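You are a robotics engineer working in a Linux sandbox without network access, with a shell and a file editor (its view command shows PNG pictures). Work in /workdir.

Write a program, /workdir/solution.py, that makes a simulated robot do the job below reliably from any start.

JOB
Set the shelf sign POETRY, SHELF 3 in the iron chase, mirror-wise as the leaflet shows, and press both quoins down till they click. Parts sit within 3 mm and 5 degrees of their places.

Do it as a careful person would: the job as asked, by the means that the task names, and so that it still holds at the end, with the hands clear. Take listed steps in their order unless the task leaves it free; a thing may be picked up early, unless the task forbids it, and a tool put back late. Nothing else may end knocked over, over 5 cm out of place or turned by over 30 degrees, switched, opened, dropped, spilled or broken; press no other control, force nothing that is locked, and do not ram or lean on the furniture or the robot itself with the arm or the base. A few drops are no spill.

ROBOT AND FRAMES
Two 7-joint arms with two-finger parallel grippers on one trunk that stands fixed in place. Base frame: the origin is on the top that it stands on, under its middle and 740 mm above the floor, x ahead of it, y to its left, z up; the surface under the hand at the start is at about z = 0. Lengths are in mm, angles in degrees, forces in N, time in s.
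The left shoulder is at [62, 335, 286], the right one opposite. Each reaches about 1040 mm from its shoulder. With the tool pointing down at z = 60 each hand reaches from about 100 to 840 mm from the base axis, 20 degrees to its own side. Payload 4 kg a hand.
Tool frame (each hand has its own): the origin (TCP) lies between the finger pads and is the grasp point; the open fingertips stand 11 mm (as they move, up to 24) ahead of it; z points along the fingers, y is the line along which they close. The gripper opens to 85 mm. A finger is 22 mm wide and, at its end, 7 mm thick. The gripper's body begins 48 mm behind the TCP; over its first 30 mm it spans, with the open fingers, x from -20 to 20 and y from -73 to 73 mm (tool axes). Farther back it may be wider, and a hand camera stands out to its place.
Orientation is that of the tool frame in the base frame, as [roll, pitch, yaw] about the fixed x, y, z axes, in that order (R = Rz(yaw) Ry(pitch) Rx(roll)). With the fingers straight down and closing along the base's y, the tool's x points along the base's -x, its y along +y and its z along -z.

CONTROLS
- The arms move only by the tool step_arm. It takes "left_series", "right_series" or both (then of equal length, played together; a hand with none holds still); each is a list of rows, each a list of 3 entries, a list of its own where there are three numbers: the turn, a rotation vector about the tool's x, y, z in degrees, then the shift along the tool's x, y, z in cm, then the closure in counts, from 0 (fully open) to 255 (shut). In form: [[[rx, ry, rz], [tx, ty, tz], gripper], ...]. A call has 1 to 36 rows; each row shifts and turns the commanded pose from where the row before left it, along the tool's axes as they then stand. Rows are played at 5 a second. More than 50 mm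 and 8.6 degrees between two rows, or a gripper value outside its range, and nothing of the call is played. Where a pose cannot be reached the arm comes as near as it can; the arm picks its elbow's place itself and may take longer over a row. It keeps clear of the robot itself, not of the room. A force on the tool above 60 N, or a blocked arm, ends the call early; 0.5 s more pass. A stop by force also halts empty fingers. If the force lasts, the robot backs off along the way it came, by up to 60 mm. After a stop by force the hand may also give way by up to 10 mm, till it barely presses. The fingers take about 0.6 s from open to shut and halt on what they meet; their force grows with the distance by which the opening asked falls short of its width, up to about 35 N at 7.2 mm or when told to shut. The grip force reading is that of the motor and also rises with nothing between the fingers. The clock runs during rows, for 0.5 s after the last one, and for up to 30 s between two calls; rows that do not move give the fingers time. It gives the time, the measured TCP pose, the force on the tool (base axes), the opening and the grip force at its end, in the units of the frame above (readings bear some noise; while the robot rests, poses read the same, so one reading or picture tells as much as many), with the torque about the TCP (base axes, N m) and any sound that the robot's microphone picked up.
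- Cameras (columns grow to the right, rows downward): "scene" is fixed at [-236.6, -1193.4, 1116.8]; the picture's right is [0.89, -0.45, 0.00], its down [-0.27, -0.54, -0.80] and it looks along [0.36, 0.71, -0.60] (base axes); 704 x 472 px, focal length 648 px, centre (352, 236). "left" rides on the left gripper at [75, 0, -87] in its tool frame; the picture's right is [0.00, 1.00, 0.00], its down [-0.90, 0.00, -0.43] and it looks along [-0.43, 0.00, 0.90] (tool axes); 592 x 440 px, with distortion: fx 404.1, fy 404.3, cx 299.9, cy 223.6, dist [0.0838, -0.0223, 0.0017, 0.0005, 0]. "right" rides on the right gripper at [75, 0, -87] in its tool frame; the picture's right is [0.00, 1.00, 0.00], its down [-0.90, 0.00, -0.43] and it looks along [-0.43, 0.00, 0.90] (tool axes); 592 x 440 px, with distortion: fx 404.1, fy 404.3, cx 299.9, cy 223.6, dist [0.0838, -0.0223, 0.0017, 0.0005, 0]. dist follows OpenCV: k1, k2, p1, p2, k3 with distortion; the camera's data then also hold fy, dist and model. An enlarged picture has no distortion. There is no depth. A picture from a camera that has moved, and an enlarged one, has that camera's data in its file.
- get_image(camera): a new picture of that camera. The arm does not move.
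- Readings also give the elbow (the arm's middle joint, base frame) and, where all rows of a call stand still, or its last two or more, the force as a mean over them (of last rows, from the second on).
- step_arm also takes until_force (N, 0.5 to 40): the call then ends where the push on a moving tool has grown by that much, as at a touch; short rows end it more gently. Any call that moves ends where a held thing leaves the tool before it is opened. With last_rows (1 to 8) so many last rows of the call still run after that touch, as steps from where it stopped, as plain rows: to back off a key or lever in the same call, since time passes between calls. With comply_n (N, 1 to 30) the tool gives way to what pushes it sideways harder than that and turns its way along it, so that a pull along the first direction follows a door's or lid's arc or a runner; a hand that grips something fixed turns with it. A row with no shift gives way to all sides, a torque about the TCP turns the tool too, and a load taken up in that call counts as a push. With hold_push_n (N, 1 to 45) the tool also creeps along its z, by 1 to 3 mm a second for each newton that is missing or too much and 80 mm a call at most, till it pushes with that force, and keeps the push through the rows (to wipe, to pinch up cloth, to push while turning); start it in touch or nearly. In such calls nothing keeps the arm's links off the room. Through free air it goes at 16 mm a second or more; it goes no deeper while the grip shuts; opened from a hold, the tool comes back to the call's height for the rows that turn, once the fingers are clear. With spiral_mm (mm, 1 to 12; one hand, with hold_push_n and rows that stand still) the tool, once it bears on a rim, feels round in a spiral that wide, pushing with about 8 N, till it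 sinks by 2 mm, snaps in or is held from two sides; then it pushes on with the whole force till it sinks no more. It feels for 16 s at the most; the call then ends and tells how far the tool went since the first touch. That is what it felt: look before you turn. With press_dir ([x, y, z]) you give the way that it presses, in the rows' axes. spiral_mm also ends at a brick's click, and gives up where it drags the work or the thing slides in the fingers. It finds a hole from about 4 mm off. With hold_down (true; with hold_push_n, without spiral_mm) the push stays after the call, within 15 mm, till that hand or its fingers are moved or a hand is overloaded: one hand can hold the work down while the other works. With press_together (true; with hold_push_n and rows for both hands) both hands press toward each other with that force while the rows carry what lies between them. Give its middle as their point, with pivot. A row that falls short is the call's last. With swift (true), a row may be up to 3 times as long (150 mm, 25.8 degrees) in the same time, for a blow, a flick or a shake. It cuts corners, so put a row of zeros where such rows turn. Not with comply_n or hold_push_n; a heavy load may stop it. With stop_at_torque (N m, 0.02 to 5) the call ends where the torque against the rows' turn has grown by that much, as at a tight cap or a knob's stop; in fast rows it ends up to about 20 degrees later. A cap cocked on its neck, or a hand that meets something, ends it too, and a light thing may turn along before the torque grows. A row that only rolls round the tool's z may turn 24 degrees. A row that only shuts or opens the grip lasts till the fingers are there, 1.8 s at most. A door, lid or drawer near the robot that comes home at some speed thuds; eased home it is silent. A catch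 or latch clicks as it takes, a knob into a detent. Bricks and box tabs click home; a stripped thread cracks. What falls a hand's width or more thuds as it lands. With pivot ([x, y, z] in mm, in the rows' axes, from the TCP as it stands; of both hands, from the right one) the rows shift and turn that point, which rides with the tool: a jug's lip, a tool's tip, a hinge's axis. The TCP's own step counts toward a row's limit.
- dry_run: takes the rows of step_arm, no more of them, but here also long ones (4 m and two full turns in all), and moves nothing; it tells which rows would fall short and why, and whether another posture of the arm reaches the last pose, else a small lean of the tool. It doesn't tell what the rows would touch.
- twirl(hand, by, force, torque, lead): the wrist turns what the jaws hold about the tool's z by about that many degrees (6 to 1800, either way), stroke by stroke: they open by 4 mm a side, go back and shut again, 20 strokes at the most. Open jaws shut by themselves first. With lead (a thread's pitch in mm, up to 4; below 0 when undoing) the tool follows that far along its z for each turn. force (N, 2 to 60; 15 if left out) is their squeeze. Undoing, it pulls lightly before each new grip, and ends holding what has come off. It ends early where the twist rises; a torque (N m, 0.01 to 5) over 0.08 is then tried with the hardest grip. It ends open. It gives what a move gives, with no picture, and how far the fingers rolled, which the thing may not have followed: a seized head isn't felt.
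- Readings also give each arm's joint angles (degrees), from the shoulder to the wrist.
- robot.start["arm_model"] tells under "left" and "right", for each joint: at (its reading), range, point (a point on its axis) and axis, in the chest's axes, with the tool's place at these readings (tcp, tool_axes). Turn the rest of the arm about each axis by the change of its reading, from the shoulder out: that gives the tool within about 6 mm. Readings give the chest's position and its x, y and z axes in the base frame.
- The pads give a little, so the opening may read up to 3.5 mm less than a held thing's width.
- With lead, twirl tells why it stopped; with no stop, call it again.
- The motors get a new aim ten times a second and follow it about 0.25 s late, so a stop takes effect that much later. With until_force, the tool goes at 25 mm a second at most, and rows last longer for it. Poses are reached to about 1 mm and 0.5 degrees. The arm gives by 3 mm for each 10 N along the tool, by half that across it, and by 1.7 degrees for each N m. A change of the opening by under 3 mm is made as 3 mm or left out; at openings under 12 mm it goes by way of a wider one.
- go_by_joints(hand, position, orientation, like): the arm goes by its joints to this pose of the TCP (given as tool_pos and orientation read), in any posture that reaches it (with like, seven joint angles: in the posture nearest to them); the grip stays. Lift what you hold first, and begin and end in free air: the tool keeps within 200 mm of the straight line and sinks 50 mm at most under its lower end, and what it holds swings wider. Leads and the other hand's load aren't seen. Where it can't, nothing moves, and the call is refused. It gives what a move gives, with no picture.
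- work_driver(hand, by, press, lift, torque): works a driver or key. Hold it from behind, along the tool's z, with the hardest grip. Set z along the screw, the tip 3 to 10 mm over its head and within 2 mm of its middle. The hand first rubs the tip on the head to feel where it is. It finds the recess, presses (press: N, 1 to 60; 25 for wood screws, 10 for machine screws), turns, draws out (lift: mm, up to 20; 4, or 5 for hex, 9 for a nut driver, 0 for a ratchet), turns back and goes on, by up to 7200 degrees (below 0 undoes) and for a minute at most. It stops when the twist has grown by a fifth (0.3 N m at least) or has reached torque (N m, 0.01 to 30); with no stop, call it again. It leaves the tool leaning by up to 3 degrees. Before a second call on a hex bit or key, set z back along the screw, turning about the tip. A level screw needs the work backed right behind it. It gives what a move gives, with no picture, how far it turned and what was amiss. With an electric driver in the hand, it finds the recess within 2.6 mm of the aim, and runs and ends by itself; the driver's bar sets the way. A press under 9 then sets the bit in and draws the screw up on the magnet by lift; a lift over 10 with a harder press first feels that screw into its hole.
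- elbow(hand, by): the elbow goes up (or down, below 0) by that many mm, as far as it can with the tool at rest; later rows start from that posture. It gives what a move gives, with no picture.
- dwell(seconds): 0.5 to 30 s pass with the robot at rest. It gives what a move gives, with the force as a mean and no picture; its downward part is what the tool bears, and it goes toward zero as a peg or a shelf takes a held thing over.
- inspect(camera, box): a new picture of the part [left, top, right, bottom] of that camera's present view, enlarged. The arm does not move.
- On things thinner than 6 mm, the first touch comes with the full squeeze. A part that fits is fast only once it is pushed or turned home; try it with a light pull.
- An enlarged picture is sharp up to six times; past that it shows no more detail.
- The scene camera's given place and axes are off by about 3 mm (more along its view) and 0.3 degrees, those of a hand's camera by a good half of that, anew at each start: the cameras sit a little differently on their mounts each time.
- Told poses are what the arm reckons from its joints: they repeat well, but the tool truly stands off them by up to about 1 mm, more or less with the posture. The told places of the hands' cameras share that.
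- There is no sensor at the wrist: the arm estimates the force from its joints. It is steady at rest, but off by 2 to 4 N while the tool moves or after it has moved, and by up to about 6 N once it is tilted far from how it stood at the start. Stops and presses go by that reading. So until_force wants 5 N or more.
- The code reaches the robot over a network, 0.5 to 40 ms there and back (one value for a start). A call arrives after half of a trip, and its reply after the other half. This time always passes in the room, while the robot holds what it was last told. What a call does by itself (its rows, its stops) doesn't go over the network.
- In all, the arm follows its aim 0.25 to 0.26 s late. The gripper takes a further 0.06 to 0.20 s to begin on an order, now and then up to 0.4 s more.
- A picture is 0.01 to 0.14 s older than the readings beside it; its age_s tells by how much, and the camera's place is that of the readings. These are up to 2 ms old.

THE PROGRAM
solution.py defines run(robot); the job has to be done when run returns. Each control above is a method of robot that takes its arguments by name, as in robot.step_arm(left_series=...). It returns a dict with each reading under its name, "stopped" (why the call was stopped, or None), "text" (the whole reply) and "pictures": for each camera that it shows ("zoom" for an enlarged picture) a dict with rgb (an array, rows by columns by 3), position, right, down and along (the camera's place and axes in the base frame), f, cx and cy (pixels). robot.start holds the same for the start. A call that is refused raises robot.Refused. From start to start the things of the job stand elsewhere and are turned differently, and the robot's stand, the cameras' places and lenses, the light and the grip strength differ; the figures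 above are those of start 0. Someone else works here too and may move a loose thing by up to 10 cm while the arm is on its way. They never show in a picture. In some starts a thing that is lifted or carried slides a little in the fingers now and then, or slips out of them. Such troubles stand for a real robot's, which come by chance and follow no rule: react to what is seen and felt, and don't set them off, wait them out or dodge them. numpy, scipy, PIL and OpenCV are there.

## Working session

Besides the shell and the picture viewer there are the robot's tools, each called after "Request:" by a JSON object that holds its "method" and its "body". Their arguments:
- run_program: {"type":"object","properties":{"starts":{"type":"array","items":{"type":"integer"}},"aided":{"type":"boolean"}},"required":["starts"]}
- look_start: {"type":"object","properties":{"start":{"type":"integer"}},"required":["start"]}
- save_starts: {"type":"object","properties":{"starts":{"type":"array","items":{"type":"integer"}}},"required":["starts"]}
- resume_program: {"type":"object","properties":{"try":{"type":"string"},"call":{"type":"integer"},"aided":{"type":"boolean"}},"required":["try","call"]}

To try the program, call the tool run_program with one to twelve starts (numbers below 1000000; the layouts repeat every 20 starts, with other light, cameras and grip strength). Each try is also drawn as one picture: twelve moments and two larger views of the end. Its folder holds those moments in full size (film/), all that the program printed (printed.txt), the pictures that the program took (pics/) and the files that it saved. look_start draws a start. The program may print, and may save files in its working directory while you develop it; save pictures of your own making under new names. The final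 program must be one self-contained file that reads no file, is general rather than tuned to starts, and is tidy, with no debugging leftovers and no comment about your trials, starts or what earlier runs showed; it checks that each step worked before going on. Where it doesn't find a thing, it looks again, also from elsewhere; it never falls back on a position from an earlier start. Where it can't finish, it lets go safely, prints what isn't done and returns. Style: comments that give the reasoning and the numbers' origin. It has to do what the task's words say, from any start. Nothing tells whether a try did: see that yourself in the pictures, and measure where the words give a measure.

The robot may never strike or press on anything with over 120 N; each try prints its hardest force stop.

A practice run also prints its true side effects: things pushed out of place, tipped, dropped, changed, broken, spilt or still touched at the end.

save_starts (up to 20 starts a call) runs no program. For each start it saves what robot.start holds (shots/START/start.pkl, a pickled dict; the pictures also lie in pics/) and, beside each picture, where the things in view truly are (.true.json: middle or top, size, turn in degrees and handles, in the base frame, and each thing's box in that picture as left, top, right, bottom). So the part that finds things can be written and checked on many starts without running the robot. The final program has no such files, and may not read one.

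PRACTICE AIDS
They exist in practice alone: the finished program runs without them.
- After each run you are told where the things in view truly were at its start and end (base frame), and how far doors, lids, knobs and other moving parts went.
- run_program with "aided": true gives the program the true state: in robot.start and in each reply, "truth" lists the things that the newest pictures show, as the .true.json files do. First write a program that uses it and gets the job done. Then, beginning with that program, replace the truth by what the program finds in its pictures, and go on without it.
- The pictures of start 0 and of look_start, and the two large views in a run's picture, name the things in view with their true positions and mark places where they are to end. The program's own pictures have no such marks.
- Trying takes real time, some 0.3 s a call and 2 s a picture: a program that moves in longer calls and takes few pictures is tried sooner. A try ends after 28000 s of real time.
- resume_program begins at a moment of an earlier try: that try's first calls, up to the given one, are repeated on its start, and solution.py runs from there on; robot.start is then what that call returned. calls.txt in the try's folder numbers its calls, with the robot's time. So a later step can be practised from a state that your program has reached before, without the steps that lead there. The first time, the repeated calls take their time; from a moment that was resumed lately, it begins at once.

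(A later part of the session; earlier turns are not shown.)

```bash
cd /workdir; cat src/40_things* src/50_seeing*
```

```text
# ---------------------------------------------------------------------------
# The things of the job. Their sizes are measured from enlarged pictures.
# A part's own axes are the leaflet's: x along the lines, y to the far wall, z up.
# ---------------------------------------------------------------------------

# The printing faces as seen from above (so mirrored), traced in tenths of a mm about
# the block's middle: outer edges anticlockwise, holes clockwise after the slash.
GLYPHS = {
    'P': '-48,136 -68,121 -84,90 -89,50 -81,7 -66,-18 -39,-37 -20,-42 44,-43 44,-144 89,-144 '
         '89,144 -12,144 / -29,91 -6,99 44,99 44,4 -12,4 -36,18 -43,38 -41,74',
    'O': '0,145 -27,141 -57,128 -76,110 -97,69 -107,0 -97,-69 -76,-110 -57,-128 -27,-141 0,-145 '
         '27,-141 57,-128 76,-110 97,-69 107,0 97,69 76,110 57,128 27,141 / 0,99 25,94 46,75 '
         '59,43 63,0 59,-43 46,-75 25,-94 0,-99 -25,-94 -46,-75 -59,-43 -63,0 -59,43 -46,75 '
         '-25,94',
    'E': '-72,144 -72,99 38,99 38,25 -65,25 -65,-22 38,-22 38,-100 -78,-100 -78,-144 78,-144 '
         '78,144',
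    'T': '-90,144 -90,100 -22,100 -22,-144 22,-144 22,100 90,100 90,144',
    'R': '-42,139 -67,122 -80,102 -87,48 -79,14 -65,-8 -42,-24 -96,-144 -49,-144 -1,-38 52,-38 '
         '52,-144 95,-144 95,144 -18,144 / -36,86 -13,98 52,98 52,13 -5,12 -28,18 -43,45 -43,68',
    'Y': '-99,144 -23,-25 -23,-144 23,-144 23,-25 99,144 53,144 0,26 -53,144',
    'S': '-12,145 -39,141 -64,127 -79,107 -87,76 -47,68 -38,87 -26,99 -12,104 21,101 35,92 '
         '41,79 38,55 30,44 14,35 -46,17 -69,3 -88,-24 -94,-66 -89,-96 -68,-125 -38,-140 '
         '2,-145 45,-137 70,-122 83,-104 94,-70 54,-60 43,-82 22,-98 4,-101 -34,-96 -47,-81 '
         '-50,-55 -40,-38 -25,-28 29,-11 56,3 76,24 84,49 82,91 67,121 33,141',
    'H': '-108,144 -108,-144 -57,-144 -57,-21 57,-21 57,-144 108,-144 108,144 57,144 57,30 '
         '-57,30 -57,144',
    'L': '72,144 36,144 36,-100 -72,-100 -72,-144 72,-144',
    'F': '-75,144 -75,100 35,100 35,8 -71,8 -71,-37 35,-37 35,-144 75,-144 75,144',
    '3': '-16,145 -36,140 -56,129 -70,113 -77,95 -80,61 -75,40 -58,18 -36,4 -59,-6 -75,-22 '
         '-84,-42 -86,-76 -77,-107 -60,-128 -29,-142 11,-145 43,-136 65,-120 81,-93 86,-67 '
         '41,-60 29,-87 11,-99 -12,-100 -30,-89 -37,-72 -35,-42 -23,-28 -13,-23 24,-19 25,24 '
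         '-9,28 -21,35 -30,50 -30,83 -16,97 5,101 27,89 37,65 84,68 72,107 53,129 20,144',
    'A': '-27,144 -109,-144 -66,-144 -45,-72 45,-72 66,-144 109,-144 27,144 / 0,92 33,-25 -33,-25',
    'N': '104,144 46,144 -60,-70 -60,144 -104,144 -104,-144 -46,-144 60,70 60,-144 104,-144',
}
LETTER_WIDTHS = {'P': 21.7, 'O': 25.1, 'E': 19.7, 'T': 22.2, 'R': 23.1, 'Y': 24.1, 'S': 22.4,
                 'H': 25.6, 'L': 18.3, 'F': 19.0, '3': 21.1, 'A': 26.1, 'N': 24.6}
RELIEF = 2.7            # a printing face stands this far above its block
LEAD_IN = (1.5, 2.4)    # the bevel round a quoin's foot: inward, upward


class Kind:
    """What a part looks like, and the turns that leave it as it was."""

    def __init__(self, name, material, size):
        self.name, self.material, self.size = name, material, np.array(size, float)
        self.is_letter, self.is_quoin = name in GLYPHS, material in ('red', 'blue')
        self.vertices = corners((frame(), self.size))
        self.alike = [np.eye(3)]
        self.rests = [np.eye(3), spin(X, 90), spin(Y, 90)]
        ink = []
        if self.is_letter:
            self.vertices[:, 2] = np.minimum(self.vertices[:, 2], size[2] / 2 - RELIEF)
            self.glyph = [np.array([p.split(',') for p in line.split()], float) / 10
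                          for line in GLYPHS[name].split('/')]
            ink = [edge for line in self.glyph for edge in ring(line, size[2] / 2, inked=True)]
            if name == 'O':
                self.alike.append(spin(Z, 180))
        elif self.is_quoin:
            foot, top = self.vertices[0::2], self.vertices[1::2]
            self.vertices = np.vstack([top, foot + LEAD_IN[1] * Z,
                                       foot - LEAD_IN[0] * np.sign(foot) * (X + Y)])
            self.alike.append(spin(Z, 180))
            self.rests.append(spin(X, 180))
        else:
            self.alike += [spin(axis, 180) for axis in (Z, X, Y)]
        # Short edges get as many points as middling ones: they fix length and bevel.
        self.outline = Outline(solid_edges(self.vertices) + ink, 1.5 if ink else 5, least=8)


KINDS = {kind.name: kind for kind in [
    *(Kind(name, 'wood', (width, 34, 23)) for name, width in LETTER_WIDTHS.items()),
    Kind('quad', 'grey', (12, 34, 17)),
    Kind('word space', 'grey', (33, 34, 17)),
    Kind('long reglet', 'brown', (158.8, 14, 17)),
    Kind('short reglet', 'brown', (95.7, 14, 17)),
    Kind('blue quoin', 'blue', (43.7, 15, 20.8)),
    Kind('red quoin', 'red', (71.6, 15, 20.8))]}
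LUMP = Kind('something', 'wood', (34, 34, 34))     # seen, but not recognised


class Part:
    def __init__(self, kind, pose):
        self.kind, self.pose = kind, pose
        self.examined = False       # only a close look tells bevels, and S from its reverse

    @property
    def place(self):
        return self.pose[:3, 3]

    @property
    def box(self):
        return self.pose, self.kind.size


class Fixture:
    """A large thing that stays where it is; its origin lies on the table."""

    def __init__(self, size, edges, boxes, floor=0.):
        self.size, self.boxes, self.floor = np.array(size, float), boxes, floor
        self.outline = Outline(edges, 4, least=6)

    def covers(self, pose, points, margin=0.):
        local = carry(np.linalg.inv(pose), points)[..., :2]
        return (np.abs(local) < self.size / 2 + margin).all(-1)


def open_box(size, wall, floor, height, lugs=()):
    x, y = np.array(size) / 2
    boxes = [box_between((-x, -y, 0), (x, y, floor))]
    for side in (-1, 1):
        boxes += [box_between((side * x, -y, 0), (side * (x - wall), y, height)),
                  box_between((-x, side * y, 0), (x, side * (y - wall), height))]
    edges = solid_edges(corners(box_between((-x, -y, 0), (x, y, height))))
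    edges += ring(rectangle(2 * (x - wall), 2 * (y - wall)), height)
    for middle in lugs:
        boxes.append((frame((*middle, height / 2)), np.array([8.6, 8.6, height])))
        edges += ring(np.add(rectangle(8.6, 8.6), middle), height)
    return Fixture(size, edges, boxes, floor)


RIM = 15.                                   # the top of the chase's walls and lugs
RIGHT_WALL, FAR_WALL = 94.6, 55.6           # their inner faces, from the chase's middle
CHASE = open_box((217, 139), 13.9, 4, RIM,
                 lugs=[(-25.6, -51.3), (55.2, -51.3), (-90.3, -19.6), (-90.3, 33.2)])
TRAY = open_box((244, 155), 6, 6, 12)


def leaflet():
    """An A3 sheet that leans back by 28 degrees on an easel; the origin is on its foot."""
    lean = frame(axes=spin(Y, 28))
    sheet = carry(lean, [(0, y, z) for y, z in ((210, 297), (210, 2), (-210, 2), (-210, 297))])
    edges = [(a, b, -lean[:3, 0], -lean[:3, 0], False) for a, b in zip(sheet, sheet[1:])]
    boxes = moved(lean, [box_between((0, -211, 0), (8, 211, 300))])
    return Fixture((0, 420), edges, boxes + [box_between((10, -211, 0), (195, 211, 6))])


LEAFLET = leaflet()

# What stands on the table of the robot itself: two arm pedestals and a camera mast.
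ROBOT_BOXES = [*(box_between((20, side * 290, 0), (102, side * 372, 330)) for side in (-1, 1)),
               box_between((-42, -38, 0), (36, 38, 130))]


# ---------------------------------------------------------------------------
# Finding the things in a picture
# ---------------------------------------------------------------------------

def table_colour(view):
    """The commonest pair of colour ratios among the brighter pixels of a wide view."""
    pixels = view.colour.reshape(-1, 3)
    ratios = pixels[pixels[:, 2] > np.median(pixels[:, 2]) - .2, :2]
    counts, *bins = np.histogram2d(*ratios.T, bins=70, range=((-.25, .45), (-.15, .55)))
    peak = np.unravel_index(cv2.GaussianBlur(counts, (0, 0), 1.5).argmax(), counts.shape)
    near = (np.abs(ratios - [edges[k] for edges, k in zip(bins, peak)]) < .04).all(1)
    return np.median(ratios[near], axis=0)


def square_grid(middle, reach, pitch, z):
    steps = np.arange(-reach, reach + pitch / 2, pitch)
    x, y = np.meshgrid(middle[0] + steps, middle[1] + steps)
    return np.dstack([x, y, np.full_like(x, z)])


class Chart:
    """A picture laid flat at the parts' half height, its cells sorted by material."""

    HEIGHT = 10.

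    def __init__(self, view, table, middle, reach, pitch):
        self.view, self.pitch = view, pitch
        self.points = square_grid(middle, reach, pitch, self.HEIGHT)
        self.valid = view.sees(self.points)
        self.inset = pitch * cv2.distanceTransform(np.pad(np.uint8(self.valid), 1),
                                                   cv2.DIST_L2, 3)[1:-1, 1:-1]
        colour = view.colour_at(self.points) - (*table, 0)
        # Lamps and shadows tint the table a little, so the table nearby is the better
        # white point. Where there is none, tray and iron give the brightness: they are
        # 0.75 and 0.55 darker than the table.
        warm, yellow, light = colour[self.valid].T if self.valid.any() else np.zeros((3, 1))
        bare = (np.abs(warm) < .06) & (yellow > -.05) & (yellow < .1)
        if bare.mean() > .25:
            colour -= [np.median(channel[bare]) for channel in (warm, yellow, light)]
        else:
            colour[..., 2] -= np.median(light + np.select([warm > .22, yellow < -.06], [.75, .55]))
        warm, yellow, self.light = colour.transpose(2, 0, 1)
        # Against the table (red/green, green/blue): grey parts and iron are at about
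        # (-.05, -.13), letter blocks (.13, .22), reglets and trays (.35, .22); the
        # limits lie halfway.
        self.taken = np.zeros_like(self.valid)
        red, blue = warm - yellow > .35, warm < -.25
        brown = (warm > .23) & ~red
        other = ~(red | blue | brown)
        grey = other & (yellow < -.06)
        wood = other & ~grey & (warm + yellow > .18)
        self.masks = {'red': red, 'blue': blue, 'brown': brown,
                      'grey': grey, 'wood': wood, 'table': other & ~grey & ~wood}

    def silhouette(self, vertices):
        """The cells that a small convex solid covers in the picture."""
        eye = self.view.eye
        flat = eye + (vertices - eye) * ((eye[2] - self.HEIGHT) / (eye[2] - vertices[:, 2:]))
        hull = cv2.convexHull(np.int32((flat - self.points[0, 0])[:, :2] / self.pitch * 16))
        return cv2.fillConvexPoly(np.zeros(self.valid.shape, np.uint8), hull, 1, shift=4) > 0

    def tidied(self, mask, thinnest, widest_gap=0.):
        mask = np.uint8(mask)
        for operation, mm in ((cv2.MORPH_CLOSE, widest_gap), (cv2.MORPH_OPEN, thinnest)):
            size = int(mm / self.pitch) | 1
            mask = cv2.morphologyEx(mask, operation,
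                                    cv2.getStructuringElement(cv2.MORPH_ELLIPSE, (size, size)))
        return mask > 0

    def blobs(self, mask, least, most, whole=True):
        """The connected patches of this many square mm; with whole, those fully in sight."""
        _, labels, stats, _ = cv2.connectedComponentsWithStats(np.uint8(mask & self.valid))
        cut = set(labels[self.inset < 3]) if whole else ()
        return [labels == k for k, area in enumerate(stats[:, 4] * self.pitch ** 2)
                if k and least < area < most and k not in cut]

    def frame_round(self, mask):
        """The least rectangle round the cells: its frame (x is the long side) and size."""
        middle, size, angle = cv2.minAreaRect(np.float32(self.points[mask][:, :2]))
        return frame((*middle, 0), spin(Z, angle + 90 * (size[1] > size[0]))), sorted(size)[::-1]

    def is_on_the_table(self, patch):
        """False for the table's own rim, and for look-alikes on the floor or other desks."""
        distance = self.pitch * cv2.distanceTransform(np.uint8(~patch), cv2.DIST_L2, 3)
        around = (distance > 5) & (distance < 16) & self.valid
        return self.masks['table'][around].sum() > .7 * (around & ~self.taken).sum()

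    def covered(self, boxes, cells, margin):
        """Which of the cells these boxes cover in the picture."""
        eye = self.view.eye
        ground = eye + (self.points[cells] - eye) * eye[2] / (eye[2] - self.HEIGHT)
        return behind(boxes, eye, ground, margin)

    def set_aside(self, boxes, margin):
        """Leave out the cells of known things."""
        self.taken[self.valid] |= self.covered(boxes, self.valid, margin)
        for mask in self.masks.values():
            mask &= ~self.taken

    def shows(self, box):
        points = corners((box[0], box[1] + 8))
        middle, reach = self.points.mean((0, 1)), np.ptp(self.points[..., 0]) / 2
        return self.view.sees(points).all() and np.abs(points - middle)[:, :2].max() < reach


def filled(mask):
    rims, _ = cv2.findContours(np.uint8(mask), cv2.RETR_EXTERNAL, cv2.CHAIN_APPROX_SIMPLE)
    return cv2.drawContours(np.zeros(mask.shape, np.uint8), rims, -1, 1, cv2.FILLED) > 0


def find_open_boxes(charts, fixture, mask_of):
    """The poses of the chase or of the trays, from whichever chart shows them whole."""
    found = []
    for chart in charts:
        for blob in chart.blobs(mask_of(chart), 20000, 50000, whole=False):
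            pose, size = chart.frame_round(blob)
            if np.abs(size - fixture.size).max() > 18 or any(
                    fixture.covers(known, pose[:3, 3]) for known in found):
                continue
            # Only the lugs tell one way round from the other.
            pose, score = max((fit([chart.view], fixture.outline, pose @ frame(axes=spin(Z, turn)),
                                   on_table(7, 3)) for turn in (0, 180)), key=lambda r: r[1])
            if score > .45:
                found.append(pose)
    return found


def find_leaflet(charts):
    """The sheet is the large white patch beyond the parts; its near edge is its foot."""
    cells = [chart.points[blob] for chart in charts
             for blob in chart.blobs(chart.tidied(chart.masks['grey'] & (chart.light > -.4), 8),
                                     4000, np.inf, whole=False)
             if chart.points[blob][:, 0].min() > 400 and abs(chart.points[blob][:, 1].mean()) < 430]
    if not cells:
        return None
    cells = np.vstack(cells)
    foot = np.percentile(cells[:, 0], 1)
    ends = np.percentile(cells[cells[:, 0] < foot + 30, 1], (.5, 99.5))
    return fit([chart.view for chart in charts], LEAFLET.outline, frame((foot, ends.mean(), 0)),
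               on_table(25, 6), rounds=5)[0]


def at_rest(kind, axes, place, floor):
    return frame((*place[:2], floor + np.abs(axes[2]) @ kind.size / 2), axes)


def laid_flat(kind, pose, floor):
    """The pose of a part that is let go at this one, and settles on its lowest face."""
    up = np.argmax(np.abs(pose[2, :3]))
    levelling, _ = Rotation.align_vectors([Z], [pose[:3, up] * np.sign(pose[2, up])])
    return at_rest(kind, levelling.as_matrix() @ pose[:3, :3], pose[:3, 3], floor)


def tell_bevel(view, quoin):
    """The quoin's pose, from an enlarged view: only the bevel tells its foot from its top."""
    poses = [fit([view], quoin.kind.outline, quoin.pose @ frame(axes=spin(X, turn)),
                 on_table(1.5, 2))[0] for turn in (0, 180)]
    return max(poses, key=lambda pose: quoin.kind.outline.contour_score(view, pose))


def recognise_block(chart, blob, material, floor):
    """The kind and pose whose silhouette makes this blob, or None."""
    eye, flat = chart.view.eye, chart.points[blob].mean(0)
    box, (length, width) = chart.frame_round(blob)
    slender = length > 2.5 * width
    turns = heading(box[:3, 0]) + np.arange(0, 360, 90 if slender else 10)
    candidates = []
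    for kind in (kind for kind in KINDS.values() if kind.material == material):
        for rest in kind.rests:
            z = at_rest(kind, rest, flat, floor)[2, 3]
            middle = eye + (flat - eye) * (eye[2] - z) / (eye[2] - flat[2])
            for turn in turns[:len(turns) // 2]:
                pose = frame(middle, spin(Z, turn) @ rest)
                covered = chart.silhouette(carry(pose, kind.vertices))
                candidates.append(((covered & blob).sum() / (covered | blob).sum(), kind, pose))
    candidates.sort(key=lambda c: -c[0])
    results = []
    for overlap, kind, start in candidates[:8]:
        if overlap < max(.4, candidates[0][0] - .15):
            break
        for turn in (0, 180) if kind.is_quoin else (0,):
            pose = frame(start[:3, 3], spin(Z, turn) @ start[:3, :3])
            pose, _ = fit([chart.view], kind.outline, pose, on_table(5, 4 if slender else 9))
            # In a near tie, a part more likely lies on its broad face than not.
            score = kind.outline.contour_score(chart.view, pose)
            results.append((score + .04 * abs(pose[2, 2]) * (not kind.is_quoin), kind, pose))
    score, kind, pose = max(results, key=lambda r: r[0], default=(0, None, None))
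    return Part(kind, pose) if score > .45 else None


def read_letter(view, point, floor):
    """The upright letter whose face is near the line of sight to the point, or None."""
    pitch, slack, top = .6, 22, floor + 23
    middle = view.eye + (point - view.eye) * (view.eye[2] - top) / (view.eye[2] - point[2])
    colour = view.colour_at(square_grid(middle, 60 * pitch, pitch, top))
    # In the red channel both the block and a tray are far lighter than the ink.
    patch = colour[..., 0] + colour[..., 2]
    ink = np.percentile(patch[35:-35, 35:-35], 3)
    patch = np.clip(patch, ink, ink + .7).astype(np.float32)
    blur = max(.7, 1.3 * np.linalg.norm(middle - view.eye) / view.focal / pitch)
    turns = np.arange(0, 360, 6)
    turned = [cv2.warpAffine(patch, cv2.getRotationMatrix2D((60, 60), float(turn), 1), (121, 121))
              for turn in turns]
    matches = []
    for kind in (KINDS[name] for name in GLYPHS):
        half = np.int32(kind.size[:2] / 2 / pitch)
        template = np.ones(2 * half[::-1] + 1, np.float32)
        cv2.fillPoly(template, [np.int32((line / pitch + half) * 16) for line in kind.glyph], 0,
                     shift=4)
        template = cv2.GaussianBlur(template, (0, 0), blur)
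        (left, low), (right, high) = 60 - half - slack, 61 + half + slack
        peaks = [cv2.minMaxLoc(cv2.matchTemplate(image[low:high, left:right], template,
                                                 cv2.TM_CCOEFF_NORMED))[1::2] for image in turned]
        # The best match in each half turn: S and H are nearly the same upside down.
        best = np.argmax([value for value, _ in peaks])
        opposite = (best + len(turns) // 2 + np.arange(-1, 2)) % len(turns)
        for k in (best, max(opposite, key=lambda k: peaks[k][0])):
            axes = spin(Z, turns[k])
            place = middle + axes[:, :2] @ (np.subtract(peaks[k][1], slack) * pitch)
            matches.append((peaks[k][0], kind, at_rest(kind, axes, place, floor)))
    matches.sort(key=lambda m: -m[0])
    results = []
    for likeness, kind, pose in matches[:3]:
        if likeness > max(.62, matches[0][0] - .12):
            pose, _ = fit([view], kind.outline, pose, on_table(1.5, 5), rounds=3)
            results.append((likeness + 2 * kind.outline.contour_score(view, pose), kind, pose))
    return Part(*max(results, key=lambda r: r[0])[1:]) if results else None


class Scene:
    """What is known to stand where."""

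    def __init__(self):
        self.chase = self.leaflet = None
        self.trays, self.loose = [], []
        self.forme = []         # the parts that are set, with poses in the chase's frame

    def floor_under(self, point):
        for fixture, pose in [(CHASE, self.chase), *((TRAY, tray) for tray in self.trays)]:
            if pose is not None and fixture.covers(pose, point):
                return fixture.floor
        return 0.

    def forme_boxes(self, but=None):
        return moved(self.chase, [part.box for part in self.forme if part is not but])

    def tall_boxes(self):
        return ROBOT_BOXES + ([] if self.leaflet is None else moved(self.leaflet, LEAFLET.boxes))

    def obstacles(self, but=None):
        boxes = self.tall_boxes() + [part.box for part in self.loose if part is not but]
        for tray in self.trays:
            boxes += moved(tray, TRAY.boxes)
        if self.chase is not None:
            boxes += moved(self.chase, CHASE.boxes) + self.forme_boxes(but)
        return boxes

    def suspects(self, kind):
        """The parts seen only from afar that might really be of this kind."""
        kinds = [part.kind for part in self.loose + self.forme]
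        return [part for part in self.loose if not part.examined and (
            part.kind is LUMP or part.kind.material == kind.material
            and kinds.count(part.kind) > max(1, [slot.kind for slot in SLOTS].count(part.kind)))]

    def find_fixtures(self, charts):
        """Find leaflet, chase and trays in wide views. One that none shows stays as it was."""
        leaflet = find_leaflet(charts)
        self.leaflet = self.leaflet if leaflet is None else leaflet
        for chart in charts:
            chart.set_aside(self.tall_boxes(), 4)
        # What is set in the chase, or lies in a tray, leaves holes in its colour.
        for pose in find_open_boxes(charts, CHASE, lambda chart: chart.tidied(filled(
                chart.tidied(chart.masks['grey'] & (chart.light < -.25), 4)), 30)):
            self.chase = pose
        for pose in find_open_boxes(charts, TRAY, lambda chart: chart.tidied(filled(
                chart.masks['brown']), 30)):
            self.trays = [old for old in self.trays if not TRAY.covers(pose, old[:3, 3], 40)]
            self.trays.append(pose)

    def patches(self, chart):
        """The material and the cells of whatever in the chart may be a loose part."""
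        chart.set_aside(self.tall_boxes(), 4)
        masks, in_chase = chart.masks, np.zeros_like(chart.valid)
        if self.chase is not None:
            chart.set_aside(self.forme_boxes(), 1.5)
            in_chase = CHASE.covers(self.chase, chart.points, 4)
        chart.taken |= in_chase
        blocks = dict(red=masks['red'], blue=masks['blue'], brown=masks['brown'].copy(),
                      grey=masks['grey'] & (chart.light > np.where(in_chase, -.25, -.7)))
        for tray in self.trays:
            chart.taken |= TRAY.covers(tray, chart.points, 4)
            blocks['brown'] &= ~TRAY.covers(tray, chart.points, 4)
        for material, mask in blocks.items():
            for blob in chart.blobs(chart.tidied(mask, 7, 4), 170, 5000):
                yield material, blob
        # Letters may touch, so theirs are not blobs but the spots where wood is densest.
        # Ink is darker than a tray, or much darker than all that lies round it.
        dip = cv2.morphologyEx(chart.light, cv2.MORPH_BLACKHAT,
                               np.ones((int(30 / chart.pitch) | 1,) * 2))
        ink = (masks['grey'] | masks['table']) & ((chart.light < -.85) | (dip > .55)) & ~in_chase
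        wood = chart.tidied(masks['wood'] | ink, 8, 5) & chart.valid
        size = int(21 / chart.pitch)
        density = cv2.GaussianBlur(cv2.blur(np.float32(wood), (size, size)), (0, 0), size / 6)
        while density.max() > .5:
            cell = np.unravel_index(density.argmax(), density.shape)
            distance = np.linalg.norm(chart.points - chart.points[cell], axis=2)
            near = wood & (distance < 24)
            whole = chart.inset[near].min() > 3
            density[distance < (20 if whole else 35)] = 0
            if whole and masks['wood'][near].mean() > .15:
                yield 'wood', near

    def update(self, charts):
        """Drop the loose parts that are gone, and add those newly in sight."""
        def stays(part):
            views = [chart.view for chart in charts if chart.shows(part.box)]
            if not views:
                return True
            if part.kind is LUMP:
                return False
            return fit(views, part.kind.outline, part.pose, on_table(3, 4), rounds=3)[1] > .5

        def slant(sighting):
            chart, _, patch = sighting
            ray = chart.points[patch].mean(0) - chart.view.eye
            return np.hypot(*ray[:2]) / -ray[2]

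        self.loose = [part for part in self.loose if stays(part)]
        unknown = []
        # A part is taken from the view that looks most steeply down on it.
        sightings = [(chart, *patch) for chart in charts for patch in self.patches(chart)]
        for chart, material, patch in sorted(sightings, key=slant):
            middle = chart.points[patch].mean(0)
            floor = self.floor_under(middle)
            known = chart.covered([part.box for part in self.loose], patch, 4)
            if known.mean() > .6 or not (floor or chart.is_on_the_table(patch)):
                continue
            part = (read_letter(chart.view, middle, floor) if material == 'wood'
                    else recognise_block(chart, patch, material, floor))
            if part is None:
                unknown.append(Part(LUMP, at_rest(LUMP, np.eye(3), middle, floor)))
            elif clearance([part.box], [other.box for other in self.loose]) > -4:
                self.loose.append(part)
        for lump in unknown:
            if clearance([lump.box], [other.box for other in self.loose]) > -12:
                self.loose.append(lump)
```

```bash
cd /workdir; cat src/60_hand* src/70_plan*
```

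```text
# ---------------------------------------------------------------------------
# The hands. Their fingers always close along a level line, so a pose is a place,
# a yaw (the way to the camera's side) and a tilt about that line.
# ---------------------------------------------------------------------------

SHOULDER = np.array([62., 335, 286])    # the left one
WRIST = 310.                            # behind the TCP, from the arm model
STRETCH = (255, 715)                    # wrist to shoulder: the elbow's range, less 20
TWIST = 160                             # yaw against the arm's plane: the last joint's range
CAMERA = np.array([75, 0, -87.])
WIDE_OPEN = 85.
PAD_WIDTH, PAD_THICKNESS = 22., 7.5
# The gripper's scale, as the robot reads it: (opening, counts).
COUNTS = ((0, 255), (8.4, 230), (18, 200), (35, 150), (52.2, 100), (68.4, 50), (85, 0))


class Mishap(Exception):
    """A step went otherwise than meant; looking again may put it right."""


class Stuck(Exception):
    """There is no way on."""


def pointing(place, yaw, tilt=0.):
    return frame(place, spin(Z, yaw) @ np.diag([1, -1, -1]) @ spin(Y, tilt))


def yaw_and_tilt(pose):
    return heading(pose[:3, 1]) + 90, np.degrees(np.arctan2(pose[2, 0], -pose[2, 2]))


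def tip_ahead(opening):
    """The fingers swing on 57 mm links: 11 mm ahead of the TCP when open, 24 when shut."""
    return np.sqrt(57.1 ** 2 - (opening / 2 - 6) ** 2) - 32.85


def finger_boxes(opening):
    """In the tool frame: the two pads, then the fingers' backs, knuckles and links."""
    tip, inner = tip_ahead(opening), opening / 2
    links = np.interp(opening, (0, WIDE_OPEN), (50, 33))
    return [box_between((-x, side * inner, tip - start), (x, side * (inner + thick), tip - end))
            for x, thick, start, end in ((PAD_WIDTH / 2, PAD_THICKNESS, 0, 37), (7.5, 13.5, 6, 37),
                                         (14, 32, 36, 55), (20, links, 55, 72))
            for side in (-1, 1)]


def hand_boxes(opening):
    """The fingers, then the body, palm, wrist, and the camera with its bracket."""
    body = np.interp(opening, (0, WIDE_OPEN), (63, 73))
    return finger_boxes(opening) + [
        box_between((-20, -body, -85), (20, body, tip_ahead(opening) - 72)),
        box_between((-38, -43, -150), (38, 43, -72)),
        box_between((-47, -47, -WRIST), (47, 47, -150)),
        box_between((0, -48, -185), (75, 48, -140)),
        box_between(CAMERA - 20, CAMERA + 20)]


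def pad_outline():
    """The light strips on the wide open pads. Their short ends count more: they fix x."""
    edges = []
    for side in (-1, 1):
        def edge(y0, z0, y1, z1):
            return [((11, side * y0, z0), (11, side * y1, z1), X, X, False)]
        edges += edge(44.3, -26.3, 44.3, 5.8) + edge(49.6, -26.3, 49.6, 5.8)
        edges += 3 * edge(44.3, -26.3, 49.6, -26.3) + 2 * edge(44.3, 7.8, 49.6, 7.8)
    return Outline(edges, 1)


class Hand:
    STILL = [[0, 0, 0], [0, 0, 0]]

    def __init__(self, robot, name):
        self.robot, self.name, self.readings = robot, name, robot.start
        self.side = 1 if name == 'left' else -1
        self.shoulder = SHOULDER * (1, self.side, 1)
        self.aim = self.pose        # rows are steps from the commanded pose, so it is tracked
        self.counts = 0
        self.parked = False
        self.eye = CAMERA           # the camera's place in the tool frame
        self.table = None           # the table's colour as this camera renders it

    def read(self, what):
        return self.readings[f'{self.name}_{what}']

    @property
    def pose(self):
        axes = Rotation.from_euler('xyz', self.read('orientation'), degrees=True).as_matrix()
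        return frame(self.read('tool_pos'), axes)

    # -- looking

    def picture(self, box=(0, 0, 592, 440)):
        """Enlarged pictures come without distortion, even those of the whole view."""
        return self.robot.inspect(camera=self.name, box=list(box))['pictures']['zoom']

    def view(self, zoom_on=None):
        pose = self.pose
        fingers = moved(pose, finger_boxes(self.read('opening')))
        view = View(self.picture(), carry(pose, self.eye), fingers)
        if zoom_on is None:
            return view
        pixels = view.project(corners(zoom_on))
        low, high = pixels.min(0) - 25, pixels.max(0) + 25
        box = np.clip([*low, *high], (0, 0, 60, 60), (532, 380, 592, 440))
        return View(self.picture(box.tolist()), view.eye, fingers)

    def calibrate(self):
        """The camera sits up to 5 mm off its given place; the open pads show by how much."""
        picture = dict(self.picture())
        self.table = table_colour(View(picture, CAMERA))
        for axis in ('right', 'down', 'along'):
            picture[axis] = np.array(picture[axis]) @ self.pose[:3, :3]
        pads, score = max((fit([View(picture, CAMERA)], pad_outline(), frame(z * Z),
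                               [(False, axis, 5) for axis in (X, Y, Z)], rounds=5)
                           for z in (-4, 0, 4)), key=lambda result: result[1])
        if score > .6:
            self.eye = CAMERA - pads[:3, 3]

    # -- planning ways. In polar terms round the shoulder a way neither cuts in too near
    # it nor winds the last joint past its end.

    def polar(self, pose, twist_near=0.):
        out = pose[:3, 3] - self.shoulder
        yaw, tilt = yaw_and_tilt(pose)
        twist = twist_near + wrapped(yaw - heading(out) - twist_near)
        return np.array([np.hypot(*out[:2]), heading(out), pose[2, 3], twist, tilt])

    def from_polar(self, radius, azimuth, z, twist, tilt):
        place = self.shoulder * (X + Y) + spin(Z, azimuth) @ (radius, 0, z)
        return pointing(place, azimuth + twist, tilt)

    @property
    def twist(self):
        """The last joint tells which way round the hand is wound."""
        return self.polar(self.aim, -self.side * self.read('joint angles')[6])[3]

    def strain(self, pose):
        """A rough price for holding this pose; infinite where it is plainly out of reach."""
        wrist = carry(pose, -WRIST * Z) - self.shoulder
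        stretch, twist = np.linalg.norm(wrist), abs(self.polar(pose)[3])
        if not STRETCH[0] < stretch < STRETCH[1] or np.hypot(*wrist[:2]) < 200 or twist > TWIST:
            return np.inf
        return max(0, abs(stretch - 480) - 150) / 8 + max(0, twist - 110) / 8

    def route(self, start, goal, obstacles, boxes, twist=0.):
        """Poses from start to goal that keep the boxes (tool frame) clear, or None."""
        ends = self.polar(start, twist), self.polar(goal)
        # No gap is asked on the way that the two ends don't have themselves.
        gap = min(10, *(clearance(moved(end, boxes), obstacles) - 1 for end in (start, goal)))
        detours = [[]] + [[(min(end[0], radius) if radius < 450 else radius, end[1],
                            max(end[2], height), end[3], 0) for end in ends]
                          for height in (0, 160, 300) for radius in (380, 450, 300)]
        for detour in detours:
            stops, poses = np.array([ends[0], *detour, ends[1]]), []
            for a, b in zip(stops, stops[1:]):
                steps = 1 + int(np.abs((b - a) / (40, 5, 40, 14, 7)).max())
                poses += [self.from_polar(*(a + (b - a) * (k + 1) / steps)) for k in range(steps)]
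            stretches = [np.linalg.norm(carry(pose, -WRIST * Z) - self.shoulder) for pose in poses]
            if (STRETCH[0] - 10 < min(stretches) and max(stretches) < STRETCH[1] + 10
                    and all(clearance(moved(pose, boxes), obstacles) >= gap for pose in poses)):
                return poses[:-1] + [goal]
        return None

    def rows(self, poses, mm=45., degrees=8.):
        """The rows from the present aim through the poses. A mere roll may be faster."""
        rows, here = [], self.aim
        for pose in poses:
            turn = Rotation.from_matrix(here[:3, :3].T @ pose[:3, :3]).as_rotvec(degrees=True)
            shift = pose[:3, 3] - here[:3, 3]
            count = 1 + int(max(np.linalg.norm(shift) / mm, np.linalg.norm(turn) / degrees))
            axes = here[:3, :3]
            for _ in range(count):
                rows.append([(turn / count).tolist(), (shift @ axes / count / 10).tolist(),
                             self.counts])
                axes = axes @ spin(turn / count, 1)
            here = pose
        return rows

    def can_follow(self, *legs):
        """The robot's own word on joint limits and on keeping clear of itself."""
        some = [pose for leg in legs for pose in leg[::-1][::1 + len(leg) // 14][::-1]]
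        try:
            reply = self.robot.dry_run(**{f'{self.name}_series': self.rows(some, 1e4, 170)})
        except self.robot.Refused:
            return False
        return 'every row is in reach' in reply['text']

    # -- moving

    def play(self, rows, **options):
        """Play rows, 36 a call; return why they were stopped, if they were."""
        for first in range(0, len(rows), 36):
            self.readings = self.robot.step_arm(
                **{f'{self.name}_series': rows[first:first + 36]}, **options)
            if self.readings['stopped']:
                self.aim = self.pose
                return self.readings['stopped']
        return None

    def move(self, poses, mm=45., **options):
        """Go through the poses; return what kept the hand from the last one, if anything."""
        stopped = self.play(self.rows(poses, mm), **options)
        if stopped:
            return stopped
        self.aim, pose = poses[-1], self.pose
        if np.linalg.norm((pose - self.aim)[:3, 3]) > 8 or angle_between(pose, self.aim) > 4:
            self.aim = pose
            return 'it fell short'
        return None

    def go(self, poses, mm=45., **options):
        """Move through free air."""
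        stopped = self.move(poses, mm, **options)
        if stopped:
            raise Mishap(f'the {self.name} hand stopped: {stopped}')
        # Friction leaves the arm up to 1 mm off its aim at random, while a stop leaves
        # the tracked aim off for good. Taking a part of each miss sorts out the two.
        turn = Rotation.from_matrix(self.pose[:3, :3] @ self.aim[:3, :3].T).as_rotvec(degrees=True)
        self.aim = frame(.7 * self.aim[:3, 3] + .3 * self.pose[:3, 3],
                         spin(turn, .3) @ self.aim[:3, :3])

    def set_opening(self, opening, now=True):
        """Without now, the fingers go there during the next move."""
        self.counts = int(round(np.interp(opening, *zip(*COUNTS))))
        if now:
            self.play([[*self.STILL, self.counts]])


# ---------------------------------------------------------------------------
# Where each part belongs, and the moves that get it there
# ---------------------------------------------------------------------------

HOVER = 45.         # carried this much higher, a part clears letters in a tray by 16 mm
SET_DOWN = 1.2      # a part is let go this far up, as the tool's height is unsure by 1 mm


class Slot:
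    """A part's home in the chase's frame, and where along it the fingers may hold it."""

    def __init__(self, name, x, y, offsets, turn=0, gap=0.):
        self.kind, self.offsets = KINDS[name], offsets
        self.home = at_rest(self.kind, spin(Z, turn), (x, y), CHASE.floor)
        self.release = shifted(self.home, -gap * Y)


def leaflet_slots():
    """The leaflet's steps. Mirrored, the lines read from the right wall leftward."""
    slots, far = [], FAR_WALL
    for line in (['quad', *'POETRY', 'quad'], [*'SHELF', 'word space', '3']):
        right = RIGHT_WALL
        for name in line:
            width = KINDS[name].size[0]
            # The pads stay 2 mm short of the neighbour; more, if they lean towards it.
            offset = min(0, (width - PAD_WIDTH) / 2 - 2)
            slots.append(Slot(name, right - width / 2, far - 17, (offset, offset - 3)))
            right -= width
        middle = RIGHT_WALL - KINDS['long reglet'].size[0] / 2
        if 'word space' in line:
            # Only over the word space is the line low enough to leave room for a finger.
            slots.append(Slot('long reglet', middle, far - 41, [slots[-2].home[0, 3] - middle + 1]))
        else:
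            # Here there is no such room: the reglet is put down short and pushed home.
            slots.append(Slot('long reglet', middle, far - 41, (0, -20, 20), gap=18))
        far -= 48
    # The short reglet is held beside the low quad. The quoins lie between the lugs.
    return slots + [Slot('short reglet', RIGHT_WALL - 167, FAR_WALL - 48, (21,), turn=90),
                    Slot('blue quoin', 7.5 - RIGHT_WALL, 6.8, (0,), turn=90),
                    Slot('red quoin', 14.8, 7.5 - FAR_WALL, (0,))]


SLOTS = leaflet_slots()


class Move:
    """Which hand takes a part at which pose, how far opened, and where it puts it."""

    def __init__(self, hand, part, pick, opening):
        self.hand, self.part, self.pick, self.opening = hand, part, pick, opening
        self.width = width_for(pick, part.box)
        self.put = None
        self.slot = None    # stays None for a move to a free spot


def width_for(tool, box):
    return np.abs(tool[:3, 1] @ box[0][:3, :3]) @ box[1]


def gripping(box, tip, yaw, tilt):
    """The tool's pose whose fingertips end at this point once they hold the box."""
    tool = pointing(tip, yaw, tilt)
    return tool @ frame(-tip_ahead(min(width_for(tool, box), WIDE_OPEN)) * Z)


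def room(tool, opening, obstacles):
    """The hand's least gap to the obstacles. Its bulk, roughly modelled, counts 5 mm less."""
    boxes = moved(tool, hand_boxes(opening))
    fingers, bulk = boxes[:4], boxes[4:]
    lowest = min(corners(box)[:, 2].min() for box in bulk)
    return min(clearance(fingers, obstacles), clearance(bulk, obstacles) - 5, lowest - 5)


def release_opening(width):
    return min(WIDE_OPEN, width + 6)


class Planner:
    def __init__(self, scene, hands, make_way):
        self.scene, self.hands, self.make_way = scene, hands, make_way

    # -- grips: each is (price, tool pose, the tool's pose at the slot or its tilt at a spot)

    def setting_grips(self, part, slot):
        """Shallow grips across the line, as the fingers have to stay above the walls."""
        kind = part.kind
        depth = RELIEF + 7 if kind.is_letter else 5.5
        poses = [pose for pose in (part.pose @ frame(axes=axes) for axes in kind.alike)
                 if pose[2, 2] > .9]
        for offset, yaw, tilt in itertools.product(slot.offsets, (0, 180), (0, 12, -12, 24, -24)):
            grip = gripping((frame(), kind.size), (offset, 0, kind.size[2] / 2 - depth), yaw, tilt)
            price = abs(tilt) / 2 + abs(offset - slot.offsets[0]) / 3
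            for pose in poses:
                yield price, pose @ grip, self.scene.chase @ slot.release @ grip

    @staticmethod
    def level_yaws(part):
        """The yaws at which the fingers close squarely on two upright faces."""
        level = part.pose[:3, np.argmin(np.abs(part.pose[2, :3]))]
        return [yaw for yaw in heading(level) + np.arange(0, 360, 90)
                if width_for(pointing(Z, yaw), part.box) < WIDE_OPEN - 10]

    @staticmethod
    def tip_over_middle(part, up, tilt, margin):
        """How far above the part's middle the tips must end for the pads to clear the table."""
        half_height = np.abs(up @ part.pose[:3, :3]) @ part.kind.size / 2
        return max(-4, margin + PAD_WIDTH / 2 * abs(np.sin(np.radians(tilt))) - half_height)

    def rolling_grips(self, part):
        """Grips from which a quarter turn about the fingers' line brings the top up.

        The hand starts low on the camera's side and ends with the camera on top.
        """
        tops = [part.pose[:3, :3] @ axes[:, 2] for axes in part.kind.alike]
        for yaw, tilt in itertools.product(self.level_yaws(part), (-30, -24, -36)):
            ahead = spin(Z, yaw)[:, 0]
            if all(top[2] < -.9 for top in tops) or any(top @ ahead > .9 for top in tops):
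                tip = (part.place + Z * self.tip_over_middle(part, Z, tilt, 1.5)
                       + ahead * self.tip_over_middle(part, ahead, tilt + 90, 1.5))
                yield abs(tilt + 30) / 2, gripping(part.box, tip, yaw, tilt), tilt + 90

    def shifting_grips(self, part):
        """Any grip that will do to take a part out of a tight spot."""
        for yaw, tilt in itertools.product(self.level_yaws(part), (0, 15, -15, 30, -30, 45, 60)):
            ahead = spin(Z, yaw)[:, 0]
            length = np.abs(ahead @ part.pose[:3, :3]) @ part.kind.size
            deep = self.tip_over_middle(part, Z, tilt, 2.5)
            shallow = np.abs(part.pose[2, :3]) @ part.kind.size / 2 - 8
            for along, up in itertools.product((0, .2, -.2, .35, -.35), {deep, max(deep, shallow)}):
                tip = part.place + ahead * along * length + Z * up
                yield (abs(tilt) / 3 + 20 * abs(along) + (up - deep) / 2,
                       gripping(part.box, tip, yaw, tilt), tilt)

    def next_grips(self, part, slot):
        upright = any((part.pose[:3, :3] @ axes)[2, 2] > .9 for axes in part.kind.alike)
        return self.setting_grips(part, slot) if upright else self.rolling_grips(part)

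    # -- sifting them

    def drop_at(self, put, width):
        """How far above its seat a part has to be let go, for the fingers to clear the rest."""
        forme = [(slot.home, slot.kind.size) for slot in SLOTS[:len(self.scene.forme)]]
        obstacles = moved(self.scene.chase, CHASE.boxes + forme) + self.scene.tall_boxes()
        for drop in np.arange(SET_DOWN, 8.5, .5):
            if all(room(shifted(put, drop * Z), opening, obstacles) > 1.4
                   for opening in (width, release_opening(width))):
                return drop
        return None

    def picks(self, part, grips, obstacles, gap):
        """(move, aim) for the grips that a hand reaches with this gap to spare, best first."""
        priced = []
        for (price, pick, aim), hand in itertools.product(grips, self.hands):
            price += hand.strain(pick) + (hand.strain(aim) if np.ndim(aim) else 0)
            # Changing hands, and winding the wrist, take time.
            price += 5 * hand.parked + abs(hand.polar(pick)[3] - hand.twist) / 100
            if price < np.inf:
                priced.append((price, hand, pick, aim))
        for _, hand, pick, aim in sorted(priced, key=lambda entry: entry[0]):
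            width = width_for(pick, part.box)
            opening = next((opening for opening in np.minimum(WIDE_OPEN, [width + 16, width + 9])
                            if min(room(shifted(pick, up * Z), opening, obstacles)
                                   for up in (0, HOVER)) > gap), None)
            if opening and (not np.ndim(aim) or self.drop_at(aim, width)):
                yield Move(hand, part, pick, opening), aim

    def free_spots(self, part, obstacles):
        """Spots on the bare table before the robot, where either hand works well."""
        side = max(part.kind.size) * .75 + 50
        spots = [np.array([x, y, 0]) for x in range(190, 500, 30) for y in range(-390, 391, 30)]
        spots = [spot for spot in spots
                 if clearance([(frame(spot), np.array([side, side, 60]))], obstacles) > 0]
        return sorted(spots, key=lambda spot: np.linalg.norm(spot - part.place))

    def puts_on_table(self, move, tilt, slot, obstacles):
        """Poses that leave the part on a free spot from which its next move is easy."""
        hand, kind = move.hand, move.part.kind
        hold = np.linalg.inv(move.pick) @ move.part.pose
        for spot in self.free_spots(move.part, obstacles):
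            for twist in sorted(range(-150, 151, 30), key=abs):
                axes = pointing(Z, heading(spot - hand.shoulder) + twist, tilt) @ hold
                later = Part(kind, at_rest(kind, axes[:3, :3], spot, 0))
                put = shifted(later.pose, SET_DOWN * Z) @ np.linalg.inv(hold)
                if (hand.strain(put) < 5 and room(put, move.opening, obstacles) > 6
                        and clearance([later.box], obstacles) > 15
                        and any(self.picks(later, self.next_grips(later, slot), obstacles, 4))):
                    yield put

    def is_playable(self, move, put, obstacles):
        """Whether there is a clear way for the whole move, and the robot can follow it."""
        hand, hover = move.hand, shifted(move.pick, HOVER * Z)
        load = moved(np.linalg.inv(move.pick), [move.part.box])
        there = hand.route(hand.aim, hover, obstacles, hand_boxes(move.opening), hand.twist)
        onward = hand.route(hover, shifted(put, HOVER * Z), obstacles,
                            hand_boxes(move.width) + load)
        if not (there and onward):
            return False
        self.make_way(hand)
        return hand.can_follow(there, [move.pick, hover], onward, [put])

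    def plan(self, part, slot):
        """The part's next move: to its slot or the right way up, else out of its corner."""
        obstacles = self.scene.obstacles(but=part)
        for grips, gap in ((self.next_grips(part, slot), 3), (self.shifting_grips(part), 3),
                           (self.next_grips(part, slot), 1), (self.shifting_grips(part), 1)):
            for move, aim in itertools.islice(self.picks(part, grips, obstacles, gap), 24):
                if np.ndim(aim):
                    puts, move.slot = [shifted(aim, self.drop_at(aim, move.width) * Z)], slot
                else:
                    puts = itertools.islice(self.puts_on_table(move, aim, slot, obstacles), 0, 40, 8)
                for move.put in puts:
                    if self.is_playable(move, move.put, obstacles):
                        return move
        return None

    def reach_any(self, options):
        """The first (hand, pose, way there) of these (price, hand, pose) that can be played."""
        obstacles = self.scene.obstacles()
        priced = [(price + hand.strain(pose) + 5 * hand.parked, hand, pose)
                  for price, hand, pose in options]
        for price, hand, pose in sorted(priced, key=lambda entry: entry[0]):
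            if price < np.inf and room(pose, WIDE_OPEN, obstacles) > 5:
                way = hand.route(hand.aim, pose, obstacles, hand_boxes(WIDE_OPEN), hand.twist)
                if way:
                    self.make_way(hand)
                    if hand.can_follow(way):
                        return hand, pose, way
        return None
```

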